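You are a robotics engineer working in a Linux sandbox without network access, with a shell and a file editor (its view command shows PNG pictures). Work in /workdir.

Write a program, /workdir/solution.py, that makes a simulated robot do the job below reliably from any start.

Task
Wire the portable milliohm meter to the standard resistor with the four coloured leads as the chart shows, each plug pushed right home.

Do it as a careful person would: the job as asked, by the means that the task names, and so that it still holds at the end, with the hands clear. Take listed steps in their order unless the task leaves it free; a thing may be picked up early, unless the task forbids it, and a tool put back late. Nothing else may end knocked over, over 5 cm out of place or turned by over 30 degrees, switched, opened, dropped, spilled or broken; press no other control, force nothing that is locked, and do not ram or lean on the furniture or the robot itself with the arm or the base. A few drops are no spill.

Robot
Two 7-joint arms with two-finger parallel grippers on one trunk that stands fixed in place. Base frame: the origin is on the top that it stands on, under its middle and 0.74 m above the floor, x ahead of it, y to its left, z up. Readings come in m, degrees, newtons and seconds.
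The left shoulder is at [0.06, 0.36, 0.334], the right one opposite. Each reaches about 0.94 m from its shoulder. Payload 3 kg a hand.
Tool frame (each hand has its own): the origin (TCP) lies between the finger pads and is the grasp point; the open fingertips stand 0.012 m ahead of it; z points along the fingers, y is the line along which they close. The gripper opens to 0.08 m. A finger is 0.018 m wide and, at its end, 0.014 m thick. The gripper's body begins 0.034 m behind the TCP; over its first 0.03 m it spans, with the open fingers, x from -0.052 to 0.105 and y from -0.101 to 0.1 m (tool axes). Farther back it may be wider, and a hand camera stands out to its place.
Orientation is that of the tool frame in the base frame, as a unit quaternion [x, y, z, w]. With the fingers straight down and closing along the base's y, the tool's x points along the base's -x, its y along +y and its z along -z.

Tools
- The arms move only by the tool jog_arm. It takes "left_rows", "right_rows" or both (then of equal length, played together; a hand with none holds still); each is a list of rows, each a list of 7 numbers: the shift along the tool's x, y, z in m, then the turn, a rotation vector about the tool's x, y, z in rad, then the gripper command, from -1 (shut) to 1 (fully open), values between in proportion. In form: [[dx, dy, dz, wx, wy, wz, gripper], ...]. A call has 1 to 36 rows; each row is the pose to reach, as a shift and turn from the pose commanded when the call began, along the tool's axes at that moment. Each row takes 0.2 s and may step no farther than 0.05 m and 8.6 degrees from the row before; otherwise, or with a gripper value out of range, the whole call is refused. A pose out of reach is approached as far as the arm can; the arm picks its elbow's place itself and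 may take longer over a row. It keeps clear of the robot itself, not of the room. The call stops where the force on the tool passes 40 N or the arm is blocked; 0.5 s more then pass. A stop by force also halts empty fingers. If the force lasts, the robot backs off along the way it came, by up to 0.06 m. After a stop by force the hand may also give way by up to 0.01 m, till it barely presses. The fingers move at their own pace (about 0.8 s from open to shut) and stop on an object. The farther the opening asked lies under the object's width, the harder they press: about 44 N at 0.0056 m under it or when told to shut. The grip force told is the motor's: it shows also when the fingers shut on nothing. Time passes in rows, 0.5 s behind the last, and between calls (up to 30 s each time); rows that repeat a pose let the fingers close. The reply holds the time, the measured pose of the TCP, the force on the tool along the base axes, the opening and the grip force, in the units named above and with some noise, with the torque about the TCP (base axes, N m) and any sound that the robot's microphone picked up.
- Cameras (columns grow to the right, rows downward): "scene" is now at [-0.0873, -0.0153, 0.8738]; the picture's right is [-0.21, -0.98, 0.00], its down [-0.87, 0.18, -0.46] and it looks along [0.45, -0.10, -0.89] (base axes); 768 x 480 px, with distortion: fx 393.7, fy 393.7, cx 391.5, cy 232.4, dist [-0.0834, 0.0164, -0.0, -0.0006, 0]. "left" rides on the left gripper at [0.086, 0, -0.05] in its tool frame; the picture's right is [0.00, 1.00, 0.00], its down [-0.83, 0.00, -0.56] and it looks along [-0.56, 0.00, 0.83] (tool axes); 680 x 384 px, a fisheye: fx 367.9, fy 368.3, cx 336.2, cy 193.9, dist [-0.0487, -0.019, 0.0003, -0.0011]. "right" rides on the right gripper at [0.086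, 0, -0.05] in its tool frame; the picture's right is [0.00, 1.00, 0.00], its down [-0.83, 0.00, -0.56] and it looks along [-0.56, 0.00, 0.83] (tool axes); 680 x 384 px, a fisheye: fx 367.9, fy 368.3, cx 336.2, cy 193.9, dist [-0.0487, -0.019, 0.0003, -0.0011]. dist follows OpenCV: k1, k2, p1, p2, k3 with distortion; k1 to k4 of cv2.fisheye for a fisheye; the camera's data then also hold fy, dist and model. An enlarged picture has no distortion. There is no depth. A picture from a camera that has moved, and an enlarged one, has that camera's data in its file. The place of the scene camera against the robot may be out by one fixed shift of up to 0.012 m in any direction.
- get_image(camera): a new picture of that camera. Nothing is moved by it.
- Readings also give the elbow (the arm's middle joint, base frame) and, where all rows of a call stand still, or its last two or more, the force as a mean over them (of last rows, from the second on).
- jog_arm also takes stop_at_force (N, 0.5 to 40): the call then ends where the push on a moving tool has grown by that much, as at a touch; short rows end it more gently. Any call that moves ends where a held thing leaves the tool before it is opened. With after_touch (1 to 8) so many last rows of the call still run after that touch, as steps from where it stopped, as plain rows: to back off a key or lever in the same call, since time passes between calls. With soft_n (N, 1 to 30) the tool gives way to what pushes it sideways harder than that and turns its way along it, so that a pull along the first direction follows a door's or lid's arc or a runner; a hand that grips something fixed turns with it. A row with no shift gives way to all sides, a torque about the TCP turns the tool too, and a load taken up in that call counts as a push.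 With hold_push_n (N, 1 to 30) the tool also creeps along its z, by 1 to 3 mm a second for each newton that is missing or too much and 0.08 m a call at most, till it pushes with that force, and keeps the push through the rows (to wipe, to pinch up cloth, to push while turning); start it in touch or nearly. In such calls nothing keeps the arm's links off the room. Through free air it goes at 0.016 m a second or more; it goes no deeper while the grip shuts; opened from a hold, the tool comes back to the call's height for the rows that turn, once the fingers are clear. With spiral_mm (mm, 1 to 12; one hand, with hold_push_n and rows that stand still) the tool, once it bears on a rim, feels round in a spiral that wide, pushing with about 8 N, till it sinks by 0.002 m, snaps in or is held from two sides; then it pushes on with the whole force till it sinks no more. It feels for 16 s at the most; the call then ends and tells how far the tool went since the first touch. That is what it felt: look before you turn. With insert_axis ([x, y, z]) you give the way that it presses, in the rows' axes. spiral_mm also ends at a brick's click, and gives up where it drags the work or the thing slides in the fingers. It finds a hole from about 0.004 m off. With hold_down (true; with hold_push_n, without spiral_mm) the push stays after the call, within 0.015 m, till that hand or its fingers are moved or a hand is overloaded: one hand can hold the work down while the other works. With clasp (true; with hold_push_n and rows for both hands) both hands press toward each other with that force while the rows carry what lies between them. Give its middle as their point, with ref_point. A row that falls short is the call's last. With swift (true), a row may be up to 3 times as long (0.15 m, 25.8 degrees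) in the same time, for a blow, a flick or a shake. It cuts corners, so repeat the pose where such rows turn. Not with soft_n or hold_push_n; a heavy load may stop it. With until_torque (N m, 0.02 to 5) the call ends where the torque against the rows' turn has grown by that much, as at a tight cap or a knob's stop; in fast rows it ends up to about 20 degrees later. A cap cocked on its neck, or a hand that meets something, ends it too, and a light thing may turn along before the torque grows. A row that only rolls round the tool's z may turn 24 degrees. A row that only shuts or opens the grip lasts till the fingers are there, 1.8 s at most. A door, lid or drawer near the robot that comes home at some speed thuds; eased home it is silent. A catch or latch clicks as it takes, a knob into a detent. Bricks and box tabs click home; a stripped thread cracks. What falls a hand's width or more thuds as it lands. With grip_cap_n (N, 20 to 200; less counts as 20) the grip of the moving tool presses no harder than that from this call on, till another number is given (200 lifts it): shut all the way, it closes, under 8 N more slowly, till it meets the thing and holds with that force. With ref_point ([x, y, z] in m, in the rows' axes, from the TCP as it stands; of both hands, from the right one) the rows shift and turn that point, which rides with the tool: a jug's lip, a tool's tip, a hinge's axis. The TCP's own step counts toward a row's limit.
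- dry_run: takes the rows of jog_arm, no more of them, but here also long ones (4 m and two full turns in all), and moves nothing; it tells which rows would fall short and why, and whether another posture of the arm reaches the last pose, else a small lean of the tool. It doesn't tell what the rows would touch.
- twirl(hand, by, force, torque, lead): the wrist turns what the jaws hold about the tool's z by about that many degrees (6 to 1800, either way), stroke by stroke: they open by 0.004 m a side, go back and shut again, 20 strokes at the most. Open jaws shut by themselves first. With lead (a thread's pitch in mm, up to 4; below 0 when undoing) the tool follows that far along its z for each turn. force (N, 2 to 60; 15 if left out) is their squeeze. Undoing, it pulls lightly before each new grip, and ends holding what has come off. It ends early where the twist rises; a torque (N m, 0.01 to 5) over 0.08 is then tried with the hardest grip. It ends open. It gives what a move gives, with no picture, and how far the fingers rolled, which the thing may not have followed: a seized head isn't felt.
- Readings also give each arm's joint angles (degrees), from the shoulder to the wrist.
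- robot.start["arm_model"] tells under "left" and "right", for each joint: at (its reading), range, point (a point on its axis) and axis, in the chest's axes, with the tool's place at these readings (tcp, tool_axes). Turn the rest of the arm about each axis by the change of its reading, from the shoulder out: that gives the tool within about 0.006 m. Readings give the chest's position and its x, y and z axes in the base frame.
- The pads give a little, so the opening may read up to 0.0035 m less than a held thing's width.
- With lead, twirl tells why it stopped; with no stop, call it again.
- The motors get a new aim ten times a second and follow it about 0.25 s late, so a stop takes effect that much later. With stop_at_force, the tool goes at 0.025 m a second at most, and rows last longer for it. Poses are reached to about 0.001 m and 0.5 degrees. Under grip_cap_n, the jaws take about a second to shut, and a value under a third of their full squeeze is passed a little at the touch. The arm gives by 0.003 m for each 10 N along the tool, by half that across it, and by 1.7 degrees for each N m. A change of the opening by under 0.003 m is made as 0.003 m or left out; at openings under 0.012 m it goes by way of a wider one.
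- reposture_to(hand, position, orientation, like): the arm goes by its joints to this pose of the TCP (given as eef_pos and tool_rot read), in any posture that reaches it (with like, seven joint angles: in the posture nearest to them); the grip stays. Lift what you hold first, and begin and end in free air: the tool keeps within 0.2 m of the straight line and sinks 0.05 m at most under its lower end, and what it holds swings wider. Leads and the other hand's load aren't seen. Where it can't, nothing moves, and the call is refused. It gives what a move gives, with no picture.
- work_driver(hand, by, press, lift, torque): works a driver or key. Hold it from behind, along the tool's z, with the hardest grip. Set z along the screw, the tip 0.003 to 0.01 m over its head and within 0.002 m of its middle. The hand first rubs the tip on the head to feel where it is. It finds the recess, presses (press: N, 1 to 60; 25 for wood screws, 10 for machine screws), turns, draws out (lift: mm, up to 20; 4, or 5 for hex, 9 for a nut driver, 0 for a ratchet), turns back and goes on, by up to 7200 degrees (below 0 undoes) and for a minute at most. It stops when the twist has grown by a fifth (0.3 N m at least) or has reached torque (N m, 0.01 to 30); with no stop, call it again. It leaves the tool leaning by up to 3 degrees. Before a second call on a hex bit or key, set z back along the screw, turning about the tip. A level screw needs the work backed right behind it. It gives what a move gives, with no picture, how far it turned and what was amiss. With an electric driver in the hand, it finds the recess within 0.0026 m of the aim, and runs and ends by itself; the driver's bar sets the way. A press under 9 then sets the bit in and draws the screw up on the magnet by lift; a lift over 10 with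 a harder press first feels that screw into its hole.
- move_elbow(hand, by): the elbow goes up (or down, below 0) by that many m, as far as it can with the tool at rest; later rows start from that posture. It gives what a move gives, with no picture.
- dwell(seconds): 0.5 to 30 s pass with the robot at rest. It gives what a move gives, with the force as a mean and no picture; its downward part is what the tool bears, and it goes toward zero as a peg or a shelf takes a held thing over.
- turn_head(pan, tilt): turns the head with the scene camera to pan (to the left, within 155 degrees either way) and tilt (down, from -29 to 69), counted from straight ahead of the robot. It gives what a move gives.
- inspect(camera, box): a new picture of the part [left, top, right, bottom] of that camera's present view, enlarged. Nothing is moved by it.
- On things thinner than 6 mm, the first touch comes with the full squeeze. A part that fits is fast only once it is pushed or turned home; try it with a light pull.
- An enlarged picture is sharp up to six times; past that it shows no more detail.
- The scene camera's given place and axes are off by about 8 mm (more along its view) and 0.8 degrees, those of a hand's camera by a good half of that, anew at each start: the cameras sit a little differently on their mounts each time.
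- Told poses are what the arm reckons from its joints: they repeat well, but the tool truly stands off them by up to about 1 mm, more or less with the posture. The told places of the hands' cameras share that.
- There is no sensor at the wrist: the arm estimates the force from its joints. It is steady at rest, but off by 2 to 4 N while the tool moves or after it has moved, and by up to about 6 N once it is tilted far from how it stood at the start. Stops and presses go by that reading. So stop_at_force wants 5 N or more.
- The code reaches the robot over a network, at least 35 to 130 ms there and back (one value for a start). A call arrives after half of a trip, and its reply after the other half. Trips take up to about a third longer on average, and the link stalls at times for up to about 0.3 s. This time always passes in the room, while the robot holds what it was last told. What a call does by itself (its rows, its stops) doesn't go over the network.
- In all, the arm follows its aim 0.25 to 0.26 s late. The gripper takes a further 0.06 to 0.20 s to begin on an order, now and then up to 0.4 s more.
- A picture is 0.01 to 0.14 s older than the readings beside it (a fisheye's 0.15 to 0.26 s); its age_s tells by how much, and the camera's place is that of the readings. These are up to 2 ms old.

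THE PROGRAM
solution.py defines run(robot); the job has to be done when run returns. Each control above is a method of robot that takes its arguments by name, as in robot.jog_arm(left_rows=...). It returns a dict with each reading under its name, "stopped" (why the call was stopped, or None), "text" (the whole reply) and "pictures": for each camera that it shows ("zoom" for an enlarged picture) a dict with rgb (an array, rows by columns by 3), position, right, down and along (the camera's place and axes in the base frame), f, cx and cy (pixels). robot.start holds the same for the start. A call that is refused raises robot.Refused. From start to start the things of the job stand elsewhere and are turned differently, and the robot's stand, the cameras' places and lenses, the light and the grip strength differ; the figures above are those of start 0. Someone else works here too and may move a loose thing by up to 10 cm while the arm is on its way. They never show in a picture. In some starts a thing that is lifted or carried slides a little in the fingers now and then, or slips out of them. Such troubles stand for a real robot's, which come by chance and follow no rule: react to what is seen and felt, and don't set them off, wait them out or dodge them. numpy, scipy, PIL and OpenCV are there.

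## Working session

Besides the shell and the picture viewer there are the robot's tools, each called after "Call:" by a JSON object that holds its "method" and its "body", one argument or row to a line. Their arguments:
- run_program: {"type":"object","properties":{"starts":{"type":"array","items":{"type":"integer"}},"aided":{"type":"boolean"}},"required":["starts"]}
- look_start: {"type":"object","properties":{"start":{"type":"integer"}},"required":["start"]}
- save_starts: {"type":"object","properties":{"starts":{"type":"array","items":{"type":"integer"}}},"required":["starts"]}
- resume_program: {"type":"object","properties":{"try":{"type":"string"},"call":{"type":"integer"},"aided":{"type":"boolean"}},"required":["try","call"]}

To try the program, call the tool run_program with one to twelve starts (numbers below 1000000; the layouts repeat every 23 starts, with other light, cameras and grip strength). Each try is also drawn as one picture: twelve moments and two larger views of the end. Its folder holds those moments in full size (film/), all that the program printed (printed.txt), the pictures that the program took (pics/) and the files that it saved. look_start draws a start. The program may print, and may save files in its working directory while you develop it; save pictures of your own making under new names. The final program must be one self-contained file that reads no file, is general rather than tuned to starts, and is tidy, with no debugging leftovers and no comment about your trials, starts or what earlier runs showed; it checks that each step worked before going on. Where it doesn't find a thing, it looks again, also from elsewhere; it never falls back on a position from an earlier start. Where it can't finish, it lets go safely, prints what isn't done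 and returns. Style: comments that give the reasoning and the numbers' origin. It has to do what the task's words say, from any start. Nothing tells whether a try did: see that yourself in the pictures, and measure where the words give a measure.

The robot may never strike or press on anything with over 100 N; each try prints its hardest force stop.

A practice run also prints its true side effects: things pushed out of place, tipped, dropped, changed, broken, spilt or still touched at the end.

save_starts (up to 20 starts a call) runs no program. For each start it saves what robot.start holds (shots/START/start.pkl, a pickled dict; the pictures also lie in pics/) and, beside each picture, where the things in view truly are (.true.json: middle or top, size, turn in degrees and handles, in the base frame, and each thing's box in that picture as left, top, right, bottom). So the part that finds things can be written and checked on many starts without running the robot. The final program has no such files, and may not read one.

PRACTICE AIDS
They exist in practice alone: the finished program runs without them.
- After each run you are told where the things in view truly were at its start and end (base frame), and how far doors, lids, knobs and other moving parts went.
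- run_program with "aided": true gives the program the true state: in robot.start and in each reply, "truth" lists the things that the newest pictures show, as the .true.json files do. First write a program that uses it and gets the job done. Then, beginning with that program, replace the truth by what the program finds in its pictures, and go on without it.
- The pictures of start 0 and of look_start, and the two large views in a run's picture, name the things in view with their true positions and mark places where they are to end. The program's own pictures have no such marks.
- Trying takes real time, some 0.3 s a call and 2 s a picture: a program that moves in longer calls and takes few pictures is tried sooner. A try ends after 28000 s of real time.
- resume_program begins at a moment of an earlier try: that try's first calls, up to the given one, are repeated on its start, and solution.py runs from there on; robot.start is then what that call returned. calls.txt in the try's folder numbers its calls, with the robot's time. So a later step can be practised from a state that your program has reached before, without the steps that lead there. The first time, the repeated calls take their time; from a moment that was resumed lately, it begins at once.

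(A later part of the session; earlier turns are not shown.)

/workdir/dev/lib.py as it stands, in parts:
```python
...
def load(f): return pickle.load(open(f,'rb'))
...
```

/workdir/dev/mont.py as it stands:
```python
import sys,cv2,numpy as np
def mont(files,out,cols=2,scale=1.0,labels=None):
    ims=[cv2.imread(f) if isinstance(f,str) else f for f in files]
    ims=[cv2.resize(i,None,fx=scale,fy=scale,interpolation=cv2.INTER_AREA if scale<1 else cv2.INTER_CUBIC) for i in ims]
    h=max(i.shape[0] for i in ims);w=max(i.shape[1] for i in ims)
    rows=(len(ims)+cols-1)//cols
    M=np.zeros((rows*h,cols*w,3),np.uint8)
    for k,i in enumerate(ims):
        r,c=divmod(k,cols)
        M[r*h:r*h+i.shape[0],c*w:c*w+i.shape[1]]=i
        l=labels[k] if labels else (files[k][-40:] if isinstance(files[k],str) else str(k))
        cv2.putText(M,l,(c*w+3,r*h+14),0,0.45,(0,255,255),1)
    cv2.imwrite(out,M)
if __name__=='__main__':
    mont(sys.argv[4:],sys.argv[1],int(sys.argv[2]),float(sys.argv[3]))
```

View /tmp/m.png

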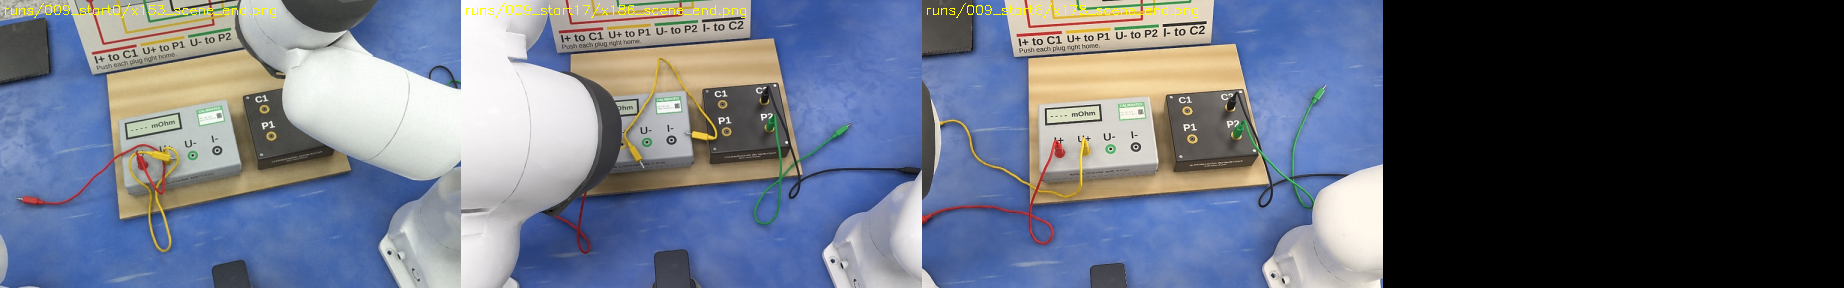

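```bash
cd /workdir && python3 - <<'E'
import json,numpy as np
for s in range(23):
    T=[]
    for c in ('scene','left','right'):
        for t in json.load(open(f'shots/{s}/pics/000_{c}.true.json'))['things']:
            if not any(u['name']==t['name'] and u['centre']==t['centre'] for u in T): T.append(t)
    m=[t['centre'][:2] for t in T if 'milliohm' in t['name']]
    r=[t['centre'][:2] for t in T if 'resistor' in t['name']]
    T.sort(key=lambda t:t['name'])
    print(s,m,r,' | '.join(f"{t['name'][0]} {t['centre'][0]:.2f},{t['centre'][1]:.2f},{t['yaw']+90:.0f}" for t in T if 'banana' in t['name']))
E
sed -n 1,80p runs/009_start6/printed.txt | cut -c1-200
```

```text
0 [[0.317, 0.05]] [] b 0.14,-0.44,4 | b 0.15,-0.48,4 | g 0.13,-0.52,-21 | g 0.12,-0.56,-21 | r 0.30,0.37,-6 | r 0.29,0.33,-6 | y 0.39,0.46,-21 | y 0.38,0.42,-21
1 [] [[0.267, -0.16]] g 0.25,-0.54,-19 | g 0.24,-0.58,-19 | r 0.26,0.36,35 | r 0.28,0.33,35 | y 0.29,0.47,7 | y 0.29,0.43,7
2 [[0.317, 0.05]] [[0.317, -0.16]] g 0.32,-0.52,-4 | g 0.31,-0.56,-4 | r 0.25,0.43,10 | r 0.26,0.39,10 | y 0.18,0.38,29
3 [[0.317, 0.05]] [[0.317, -0.16]] b 0.18,-0.43,-10 | b 0.18,-0.47,-10 | g 0.30,-0.54,4 | g 0.31,-0.58,4 | r 0.28,0.39,0 | r 0.28,0.35,0 | y 0.31,0.51,32 | y 0.33,0.48,32
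4 [[0.317, -0.05]] [[0.317, -0.26]] b 0.23,-0.52,-24 | b 0.21,-0.56,-26 | g 0.28,-0.62,19 | g 0.30,-0.66,10 | r 0.24,0.30,11 | r 0.25,0.26,11 | y 0.14,0.27,-3 | y 0.14,0.23,-3
5 [[0.267, -0.1]] [[0.267, -0.31]] b 0.18,-0.56,-3 | b 0.18,-0.60,-3 | g 0.26,-0.63,-9 | g 0.26,-0.67,-9 | r 0.28,0.25,6 | r 0.28,0.21,6 | y 0.09,0.21,31 | y 0.11,0.18,31
6 [] [[0.317, -0.21]] b 0.23,-0.46,-14 | b 0.22,-0.50,-14 | g 0.38,-0.57,1 | g 0.38,-0.61,3 | r 0.19,0.33,23 | r 0.21,0.30,23 | y 0.35,0.44,-26 | y 0.34,0.41,-26
7 [[0.267, -0.1]] [] b 0.14,-0.55,-34 | b 0.11,-0.59,-27 | g 0.14,-0.64,12 | g 0.14,-0.68,3 | r 0.08,0.23,6 | r 0.09,0.19,6 | y 0.26,0.30,27 | y 0.28,0.26,27
8 [[0.317, 0.05]] [[0.317, -0.16]] b 0.27,-0.42,17 | b 0.28,-0.45,17 | r 0.31,0.42,-6 | r 0.30,0.38,-6 | y 0.21,0.43,-37 | y 0.19,0.40,-37
9 [[0.317, 0.0]] [[0.317, -0.21]] b 0.33,-0.48,-19 | b 0.32,-0.52,-19 | g 0.22,-0.49,28 | g 0.23,-0.53,28 | r 0.22,0.34,3 | r 0.22,0.30,5 | y 0.20,0.43,-20 | y 0.18,0.39,-23
10 [[0.267, 0.05]] [] b 0.20,-0.43,36 | b 0.23,-0.46,36 | g 0.11,-0.48,28 | g 0.13,-0.52,28 | r 0.28,0.36,30 | r 0.30,0.32,30 | y 0.25,0.51,8 | y 0.25,0.47,8
11 [[0.317, 0.05]] [] b 0.15,-0.43,-27 | b 0.13,-0.46,-30 | g 0.24,-0.55,5 | g 0.25,-0.59,3 | r 0.33,0.36,5 | r 0.34,0.32,5 | y 0.20,0.47,24 | y 0.22,0.43,24
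12 [] [] b 0.17,-0.46,1 | b 0.17,-0.50,1 | g 0.17,-0.53,-14 | g 0.16,-0.57,-14 | r 0.20,0.37,-25 | r 0.19,0.34,-25 | y 0.37,0.49,25 | y 0.39,0.45,25
13 [[0.317, 0.05]] [[0.317, -0.16]] b 0.37,-0.44,-35 | b 0.36,-0.47,-30 | g 0.32,-0.52,-12 | g 0.31,-0.56,-12 | r 0.32,0.36,-22 | r 0.30,0.33,-22 | y 0.19,0.44,-27 | y 0.17,0.40,-27
14 [] [[0.317, -0.16]] b 0.34,-0.42,14 | b 0.35,-0.46,14 | g 0.23,-0.43,38 | g 0.26,-0.46,38 | r 0.17,0.37,2 | r 0.17,0.33,2 | y 0.37,0.47,15 | y 0.38,0.43,15
15 [[0.317, 0.0]] [] b 0.26,-0.49,-38 | b 0.23,-0.52,-32 | g 0.20,-0.59,-22 | g 0.19,-0.63,-16 | r 0.17,0.32,15 | r 0.18,0.28,15 | y 0.28,0.47,4 | y 0.28,0.43,4
16 [[0.317, -0.05]] [[0.317, -0.26]] b 0.14,-0.53,-28 | b 0.12,-0.56,-28 | g 0.23,-0.63,-12 | g 0.22,-0.67,-12 | r 0.38,0.28,-8 | r 0.37,0.23,-8 | y 0.15,0.26,27 | y 0.17,0.22,27
17 [] [[0.317, -0.16]] b 0.20,-0.41,10 | b 0.21,-0.45,10 | g 0.36,-0.56,34 | g 0.39,-0.60,34 | r 0.23,0.42,-19 | r 0.21,0.38,-19 | y 0.33,0.50,-32 | y 0.30,0.47,-32
18 [] [] b 0.32,-0.45,14 | b 0.33,-0.49,14 | g 0.35,-0.53,11 | g 0.36,-0.57,11 | r 0.36,0.38,-20 | r 0.35,0.34,-20 | y 0.25,0.51,-35 | y 0.23,0.47,-35
19 [[0.267, -0.1]] [[0.267, -0.31]] b 0.11,-0.59,-33 | b 0.09,-0.63,-33 | g 0.23,-0.67,-30 | g 0.21,-0.70,-30 | r 0.31,0.25,-39 | r 0.29,0.22,-38 | y 0.11,0.23,-29 | y 0.09,0.19,-29
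20 [[0.317, 0.05]] [[0.317, -0.16]] b 0.31,-0.41,-6 | b 0.30,-0.45,-6 | r 0.25,0.40,-24 | r 0.24,0.36,-24 | y 0.30,0.51,30 | y 0.32,0.48,30
21 [[0.267, -0.1]] [] b 0.20,-0.55,-14 | b 0.20,-0.59,-16 | g 0.07,-0.63,22 | g 0.08,-0.67,22 | r 0.18,0.23,29 | r 0.20,0.20,29 | y 0.11,0.24,-13 | y 0.10,0.20,-13
22 [] [[0.317, -0.16]] b 0.34,-0.42,-1 | b 0.34,-0.46,-1 | g 0.38,-0.51,13 | g 0.39,-0.55,13 | r 0.25,0.38,18 | r 0.26,0.34,18 | y 0.31,0.49,4 | y 0.32,0.46,4
#1 jog_arm t=3.0 w=2(2.4) left 12  [0.3429, 0.3799, 0.28] F [0.3, 1.1, -1.7] w 0.08 q [5, -21, -7, 146, -3, 88, 0] 
#2 jog_arm t=5.6 w=4(1.8) right 9  [0.3235, -0.5704, 0.2805] F [-1.7, 1.8, 1.1] w 0.08 q [-14, -15, -14, 141, -18, 85, -21] 
#3 jog_arm t=9.2 w=7(3.0) left 11  [0.3645, -0.0982, 0.2799] F [1.1, 0.9, -1.3] w 0.08 q [30, 18, 20, 104, 20, 83, 44] 
#4 get_image t=9.2 w=8(1.2) x004_left_cal
#5 jog_arm t=13.3 w=12(3.0) left 12  [0.2966, -0.0975, 0.2248] F [2.3, 1.1, 0.1] w 0.08 q [36, 14, 30, 117, -15, 70, -15] 
#6 get_image t=13.3 w=13(1.4) x006_left_cal
#7 jog_arm t=16.5 w=15(2.3) left 12  [0.3237, -0.0915, 0.1837] F [-0.2, 1.0, 1.3] w 0.08 q [22, 11, 38, 132, -10, 40, -113] 
#8 get_image t=16.5 w=16(1.1) x008_left_cal
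#9 jog_arm t=18.2 w=18(1.3) left 5  [0.3577, -0.0916, 0.1977] F [0.3, 0.2, -1.1] w 0.08 q [14, 28, 38, 108, 13, 75, -135] 
#10 get_image t=18.2 w=19(1.2) x010_left_cal
CAL [-0.0021  0.0025 -0.0015  0.0114 -0.0064 -0.0018] {'meter': array([ 0.3169, -0.0002, -0.2261]), 'resistor': array([ 0.3161, -0.2108, -0.208 ])} 0.0002254123119445529
#11 jog_arm t=21.9 w=22(2.7) left 13  [0.3475, 0.1039, 0.2762] F [0.3, 0.6, 0.0] w 0.08 q [-3, -28, 48, 146, 8, 63, -60] 
#12 jog_arm t=25.1 w=25(2.5) left 13  [0.3446, 0.3801, 0.2811] F [0.7, 0.9, 0.6] w 0.08 q [-38, -24, 33, 146, 7, 89, -13] 
#13 jog_arm t=27.9 w=27(2.3) right 11  [0.3615, -0.1002, 0.2776] F [-2.4, -1.7, 1.0] w 0.08 q [14, -5, 18, 131, 18, 84, 25] 
#14 get_image t=27.9 w=28(0.8) x014_right_cal
#15 jog_arm t=31.3 w=30(2.2) right 12  [0.2897, -0.0892, 0.2244] F [2.7, -1.6, 0.2] w 0.08 q [28, -16, 26, 150, -5, 61, -34] 
#16 get_image t=31.3 w=31(1.2) x016_right_cal
#17 jog_arm t=34.5 w=34(2.1) right 12  [0.315, -0.0957, 0.184] F [0.5, -1.0, 1.2] w 0.08 q [46, -16, 0, 161, 0, 34, -134] 
#18 get_image t=34.5 w=34(0.9) x018_right_cal
#19 jog_arm t=36.3 w=36(1.2) right 5  [0.3497, -0.0956, 0.1982] F [-2.3, 0.7, 1.6] w 0.08 q [45, 5, -12, 134, 21, 77, -159] 
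#20 get_image t=36.3 w=37(0.8) x020_right_cal
CAL [ 0.002   0.0062  0.002  -0.008  -0.0012  0.    ] {'meter': array([0.3176, 0.0011, 0.1598]), 'resistor': array([ 0.3183, -0.2091,  0.1997])} 0.0001494913303759124
#21 jog_arm t=39.9 w=39(2.4) right 13  [0.3375, -0.2888, 0.2777] F [1.6, 0.5, -0.9] w 0.08 q [11, -44, 12, 166, -8, 62, -72] 
#22 jog_arm t=43.1 w=42(2.5) right 13  [0.3247, -0.5708, 0.2806] F [-1.6, 0.9, 0.3] w 0.08 q [-32, -14, 3, 141, -15, 84, -24] 
===== yellow U+
#23 jog_arm t=44.3 w=43(1.3) left 3  [0.2446, 0.359, 0.3121] F [1.6, 1.7, 0.4] w 0.08 q [-28, -57, 25, 162, 13, 97, -19] 
#24 get_image t=44.3 w=44(1.3) x024_left_yellow0_survey
#25 get_image t=44.3 w=45(1.0) x025_scene_yellow0_survey
      T yellow banana plug [0.353, 0.441, 0.006] -116.0 90 [0.0, 0.012]
      T yellow banana plug [0.335, 0.405, 0.006] -116.0 90 [0.0, 0.012]
#26 dry_run t=44.3 w=46(0.2) every row is in reach
#27 dry_run t=44.3 w=46(0.1) every row is in reach
#28 jog_arm t=47.2 w=48(1.9) left 8  [0.4073, 0.37, 0.0965] F [1.4, 1.1, -1.1] w 0.0302 q [-35, 25, 40, 133, -28, 79, 2] 
#29 inspect t=47.2 w=49(1.1) x029_left_yellow0_side
#30 jog_arm t=48.4 w=50(0.9) left 2  [0.3541, 0.3957, 0.0678] F [1.9, 1.5, -0.1] w 0.0302 q [-37, 23, 37, 142, -32, 71, 3] 
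#31 inspect t=48.4 w=50(0.9) x031_left_yellow0_pre
      T yellow banana plug [0.353, 0.441, 0.006] -116.0 90 [0.0, 0.012]
      T yellow banana plug [0.335, 0.405, 0.006] -116.0 90 [0.0, 0.012]
#32 jog_arm t=49.9 w=51(1.1) left 1  [0.3539, 0.3961, 0.0339] F [2.0, 0.8, 1.1] w 0.0241 q [-35, 29, 34, 141, -36, 68, 6] 
#33 jog_arm t=51.3 w=53(1.9) left 4 {'stop_at_force': 8} [0.3537, 0.3963, 0.0163] F [1.9, -0.3, 0.6] w 0.0241 q [-35, 33, 33, 140, -38, 68, 8] 
#34 jog_arm t=52.7 w=55(1.5) left 2  [0.3537, 0.3962, 0.0163] F [1.9, -0.2, 0.6] w 0.011 q [-35, 33, 33, 140, -38, 68, 8] 
HELD 0.011 [0.0216 0.     0.0393] 42.03226060396242
#35 inspect t=52.7 w=56(0.9) x035_left_yellow0_shut
INHAND shut [ 6.2 -0.3 22.2] -116.0 90 [-25.9  48. ]
#36 jog_arm t=56.3 w=67(11.1) left 14  [0.3449, 0.2529, 0.239] F [0.4, 0.0, -2.2] w 0.011 q [-6, -40, 33, 165, 18, 55, -72] 
#37 jog_arm t=59.5 w=78(11.3) left 13  [0.2635, 0.0211, 0.24] F [0.9, 0.7, 0.0] w 0.011 q [27, -22, 33, 153, 16, 46, -133] 
#38 get_image t=59.5 w=79(1.2) x038_left_yellow0_stage
      T yellow banana plug [0.346, 0.365, 0.006] 149.0 88 [0.0, 0.013]
      T yellow banana plug [0.27, 0.021, 0.218] 91.0 42 [0.197, 0.239]
      T portable milliohm meter [0.317, 0.0, 0.04] -90.0 0 [0.012, 0.068]
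      T standard resistor [0.317, -0.21, 0.04] -90.0 0 [0.012, 0.068]
#39 inspect t=59.5 w=81(1.2) x039_left_yellow0_held
INHAND held [ 6.4  0.1 22. ] 91.0 42 [-179.7    0.2]
SOCKET [0.282  0.0225 0.0684] [array([-0.1918, -0.5233,  0.    ])]
#40 jog_arm t=61.7 w=86(5.0) left 6  [0.2928, 0.0224, 0.1606] F [1.9, 1.1, -1.5] w 0.011 q [22, 12, 22, 133, 26, 70, -152] 
#41 jog_arm t=63.1 w=90(4.2) left 4  [0.2916, 0.022, 0.1202] F [1.3, -0.4, -1.2] w 0.011 q [23, 17, 22, 134, 25, 64, -152] 
#42 inspect t=63.1 w=91(1.5) x042_left_yellow0_over
INHAND over [ 5.5 -0.  22.1] 91.0 1 [-179.9  -41.7]
#43 inspect t=63.1 w=92(1.0) x043_scene_yellow0_over
ERR [-0.8032  0.0681  0.6   ] 1
#44 jog_arm t=65.6 w=98(5.4) left 9 {'stop_at_force': 7} [0.2921, 0.0221, 0.1045] F [3.0, -0.3, -4.1] w 0.011 q [23, 19, 21, 134, 25, 62, -153] ["stopped in row 8 (left hand): the force on the tool ch
LEFT 8.834576147052964
#45 jog_arm t=67.8 w=103(5.5) left 8 {'hold_push_n': 30} [0.2925, 0.0223, 0.0953] F [-3.6, 4.9, 31.7] w 0.011 q [23, 21, 21, 133, 24, 62, -153] ['heard: snap']
LEFT -0.36542385294703605
#46 jog_arm t=68.6 w=105(2.0) left 1  [0.2923, 0.0223, 0.0954] F [0.0, 1.5, 11.3] w 0.011 q [23, 21, 21, 133, 24, 61, -153] 
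#47 jog_arm t=70.3 w=108(2.7) left 2  [0.2923, 0.0223, 0.0954] F [0.2, -0.5, 1.9] w 0.022 q [23, 21, 21, 133, 24, 61, -153] 
#48 jog_arm t=74.1 w=111(3.2) left 16  [0.3293, 0.1213, 0.2777] F [1.1, -0.3, 0.0] w 0.022 q [5, -32, 39, 152, 13, 62, -59] 
#49 inspect t=74.1 w=112(1.1) x049_scene_yellow0_after
      T yellow banana plug [0.346, 0.365, 0.006] 149.0 88 [0.0, 0.013]
      T yellow banana plug [0.282, 0.022, 0.075] 91.0 0 [0.052, 0.098]
      T portable milliohm meter [0.317, 0.0, 0.04] -90.0 0 [0.012, 0.068]
      T standard resistor [0.317, -0.21, 0.04] -90.0 0 [0.012, 0.068]
#50 get_image t=74.1 w=113(0.8) x050_left_yellow0_after
===== yellow P1
#51 jog_arm t=76.3 w=115(1.4) left 6  [0.2761, 0.2539, 0.3141] F [1.0, -0.6, -0.5] w 0.08 q [-6, -47, 33, 155, 11, 90, -34] 
#52 get_image t=76.3 w=115(0.8) x052_left_yellow1_survey
#53 get_image t=76.3 w=116(0.9) x053_scene_yellow1_survey
      T yellow banana plug [0.346, 0.365, 0.006] 149.0 88 [0.0, 0.013]
      T yellow banana plug [0.282, 0.022, 0.075] 91.0 0 [0.052, 0.098]
#54 dry_run t=76.3 w=117(0.3) left hand would fall short: row 3, 4, 5 (row 3: the arm would meet the robot's body; short by 0.018 m and 9.0 degrees; another posture of the arm reaches the la
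```

```bash
cd /workdir && grep -h "INHAND\|=====\|left the tool" runs/009_start3/printed.txt runs/009_start17/printed.txt | cut -c1-220; python3 - <<'E'
import pickle
for s in range(23):
    d=pickle.load(open(f'shots/{s}/start.pkl','rb')); print(s,d['left_eef_pos'],d['right_eef_pos'],d['chest position'],d['arm_model']['left']['point'][0],d['head pan, tilt'])
E
```

```text
===== yellow U+
INHAND shut [ 5.8  0.1 22.7] -58.0 90 [31.9 48.3]
INHAND held [ 5.7  0.2 23.7] 91.0 42 [-180.     0.1]
INHAND over [ 5.8 -0.5 23. ] 91.0 1 [-180.2  -41.7]
===== yellow P1
===== green P2
INHAND shut [ 5.2 -0.5 22.6] -85.0 90 [ 3.9 48.1]
#71 jog_arm t=98.9 w=152(3.4) right 15  [0.3449, -0.5415, 0.158] F [0.9, 0.2, -0.1] w 0.0 q [-34, -4, 8, 150, -15, 59, -19] ['stopped in row 5 (right hand): the held thing left the tool; the commanded pose is now the mea
SETBACK the right arm stopped in row 5 (right hand): the held thing left the tool; the commanded pose is now the measured one
===== green U-
INHAND shut [ 6.   0.3 23.1] -83.0 90 [ 6.7 48.3]
INHAND held [ 7.2  0.2 22.5] 90.0 46 [180.5  -0. ]
INHAND over [ 8.   0.3 21.7] 90.0 8 [179.7 -41.8]
===== red I+
INHAND shut [ 6.8 -1.6 27.4] -87.0 90 [-0.3 48.2]
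INHAND held [ 6.6 -1.7 27.2] 91.0 42 [-179.7    0.1]
INHAND over [ 7.1 -1.5 27.2] 88.0 4 [-180.5  -41.5]
===== red C1
INHAND shut [ 6.2 -0.2 22.2] -173.0 90 [-81.9  48.2]
===== black C2
INHAND shut [ 2.8 -0.5 26.2] -62.0 90 [27.7 48.1]
===== yellow U+
INHAND shut [ 6.6  0.4 23.6] -122.0 90 [-32.2  48.1]
INHAND held [ 9.4 -0.5 22.2] 90.0 50 [-180.1    0.3]
INHAND over [ 8.4 -0.1 22.5] 90.0 8 [-179.9  -41.9]
===== yellow P1
INHAND shut [ 6.  -0.5 22.6] 146.0 90 [75.  47.9]
INHAND held [ 5.9 -0.4 22.7] 0.0 137 [-179.8    0.3]
INHAND over [ 4.7  0.1 24.1] 1.0 175 [-180.3  -42.5]
===== green P2
INHAND shut [ 5.8  0.3 22.3] -56.0 90 [34.  48.1]
INHAND held [ 6.2 -0.5 22.6] 90.0 42 [180.2   0.3]
INHAND over [ 7.5  0.  22.1] 90.0 4 [179.9 -41.9]
===== green U-
===== red I+
INHAND shut [ 6.8  0.4 22.7] -109.0 90 [-18.9  48.2]
INHAND held [ 6.4 -0.2 22.9] 91.0 42 [-179.5    0.3]
INHAND over [ 8.2 -0.1 21.8] 90.0 4 [-180.3  -41.8]
===== red C1
===== black C2
INHAND shut [ 6.5 -0.  23. ] -79.0 90 [10.4 48. ]
INHAND held [ 7.  -0.1 22.4] 89.0 42 [180.   -0.1]
INHAND over [ 6.6  0.2 22.9] 89.0 1 [179.6 -41.9]
===== black I-
0 [0.5423, 0.1658, 0.308] [0.3023, -0.8439, 0.348] [0.0001, 0.0001, 0.3339] [0.06, 0.36, 0.0] [-11.9, 62.4]
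1 [0.6048, 0.2176, 0.2957] [0.536, -0.2757, 0.3464] [-0.0, 0.0, 0.334] [0.06, 0.36, 0.0] [-5.9, 62.4]
2 [0.5581, 0.1679, 0.2953] [0.5705, -0.2466, 0.3613] [-0.0, -0.0, 0.3341] [0.06, 0.36, 0.0] [-2.6, 63.2]
3 [0.5408, 0.2143, 0.3045] [0.4633, -0.2793, 0.3705] [-0.0, 0.0001, 0.3341] [0.06, 0.36, 0.0] [6.1, 61.6]
4 [0.6138, 0.0136, 0.3271] [0.4461, -0.4242, 0.3074] [-0.0002, -0.0001, 0.3341] [0.06, 0.36, 0.0] [-15.0, 65.0]
5 [0.5374, -0.016, 0.3566] [0.3126, -0.4485, 0.3279] [0.0, 0.0002, 0.3339] [0.06, 0.36, 0.0] [-10.5, 63.9]
6 [0.6433, 0.0889, 0.2819] [0.5071, -0.3113, 0.3001] [0.0001, 0.0001, 0.3341] [0.06, 0.36, 0.0] [-4.3, 63.9]
7 [0.5741, -0.0059, 0.311] [0.0816, -0.7791, 0.3075] [0.0001, 0.0, 0.3341] [0.06, 0.36, 0.0] [-14.1, 68.5]
8 [0.6238, 0.2197, 0.3176] [0.5836, -0.3269, 0.303] [-0.0002, -0.0001, 0.334] [0.06, 0.36, 0.0] [-9.8, 64.1]
9 [0.5366, 0.1561, 0.313] [0.4638, -0.3774, 0.2807] [-0.0, 0.0001, 0.3342] [0.06, 0.36, 0.0] [-4.2, 63.8]
10 [0.5323, 0.2086, 0.3383] [0.2983, -0.8459, 0.2771] [-0.0001, 0.0001, 0.3342] [0.06, 0.36, 0.0] [-3.4, 63.2]
11 [0.5157, 0.2259, 0.2752] [0.3023, -0.8438, 0.374] [-0.0, 0.0001, 0.334] [0.06, 0.36, 0.0] [-6.3, 63.0]
12 [0.6157, 0.2835, 0.3013] [0.3019, -0.844, 0.3545] [0.0001, -0.0003, 0.3339] [0.06, 0.36, 0.0] [-9.0, 65.8]
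13 [0.5861, 0.2153, 0.2882] [0.4579, -0.2736, 0.3575] [-0.0, 0.0001, 0.334] [0.06, 0.36, 0.0] [-2.0, 62.4]
14 [0.6459, 0.2298, 0.3204] [0.5321, -0.3202, 0.3637] [0.0001, -0.0001, 0.3339] [0.06, 0.36, 0.0] [1.4, 62.6]
15 [0.6531, 0.0998, 0.294] [0.1993, -0.756, 0.3344] [0.0001, 0.0001, 0.334] [0.06, 0.36, 0.0] [-9.8, 65.1]
16 [0.5455, 0.0707, 0.2861] [0.45, -0.4061, 0.3422] [0.0001, 0.0002, 0.334] [0.06, 0.36, 0.0] [-18.8, 64.9]
17 [0.6266, 0.2713, 0.3212] [0.5602, -0.2858, 0.3578] [0.0001, -0.0, 0.3341] [0.06, 0.36, 0.0] [-6.0, 62.7]
18 [0.618, 0.2048, 0.3317] [0.6246, -0.2419, 0.3046] [-0.0001, -0.0001, 0.334] [0.06, 0.36, 0.0] [-5.5, 61.1]
19 [0.4833, -0.0424, 0.3783] [0.3565, -0.3805, 0.3297] [0.0, -0.0, 0.3341] [0.06, 0.36, 0.0] [-16.5, 67.4]
20 [0.5232, 0.1989, 0.2855] [0.5887, -0.3167, 0.2943] [-0.0, -0.0001, 0.3338] [0.06, 0.36, 0.0] [-3.0, 60.8]
21 [0.5575, -0.0483, 0.3005] [0.0815, -0.7793, 0.3043] [0.0, 0.0002, 0.3341] [0.06, 0.36, 0.0] [-17.7, 66.9]
22 [0.5887, 0.2735, 0.3375] [0.4561, -0.2805, 0.3342] [0.0001, 0.0, 0.3341] [0.06, 0.36, 0.0] [-1.1, 59.9]
```

```bash
cd /workdir && ls runs/010_start6; python3 dev/mont.py /tmp/m.png 3 0.7 $(ls runs/010_start6/x*right*.png | sed -n '1p;4p;5p;7p') runs/009_start6/x031_left_yellow0_pre.png runs/009_start6/x024_left_yellow0_survey.png
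```

```text
calls.txt
film
film.png
pics
printed.txt
solution.py
x002_right_.pkl
x002_right_.png
x004_right_.pkl
x004_right_.png
x006_right_.pkl
x006_right_.png
x009_right_.pkl
x009_right_.png
x010_left_.pkl
x010_left_.png
x013_left_.pkl
x013_left_.png
x015_left_.pkl
x015_left_.png
x019_right_.pkl
x019_right_.png
x023_left_.pkl
x023_left_.png
x025_left_.pkl
x025_left_.png
x029_right_.pkl
x029_right_.png
x032_right_.pkl
x032_right_.png
x036_left_.pkl
x036_left_.png
x038_left_.pkl
x038_left_.png
x042_right_.pkl
x042_right_.png
x045_right_.pkl
x045_right_.png
```

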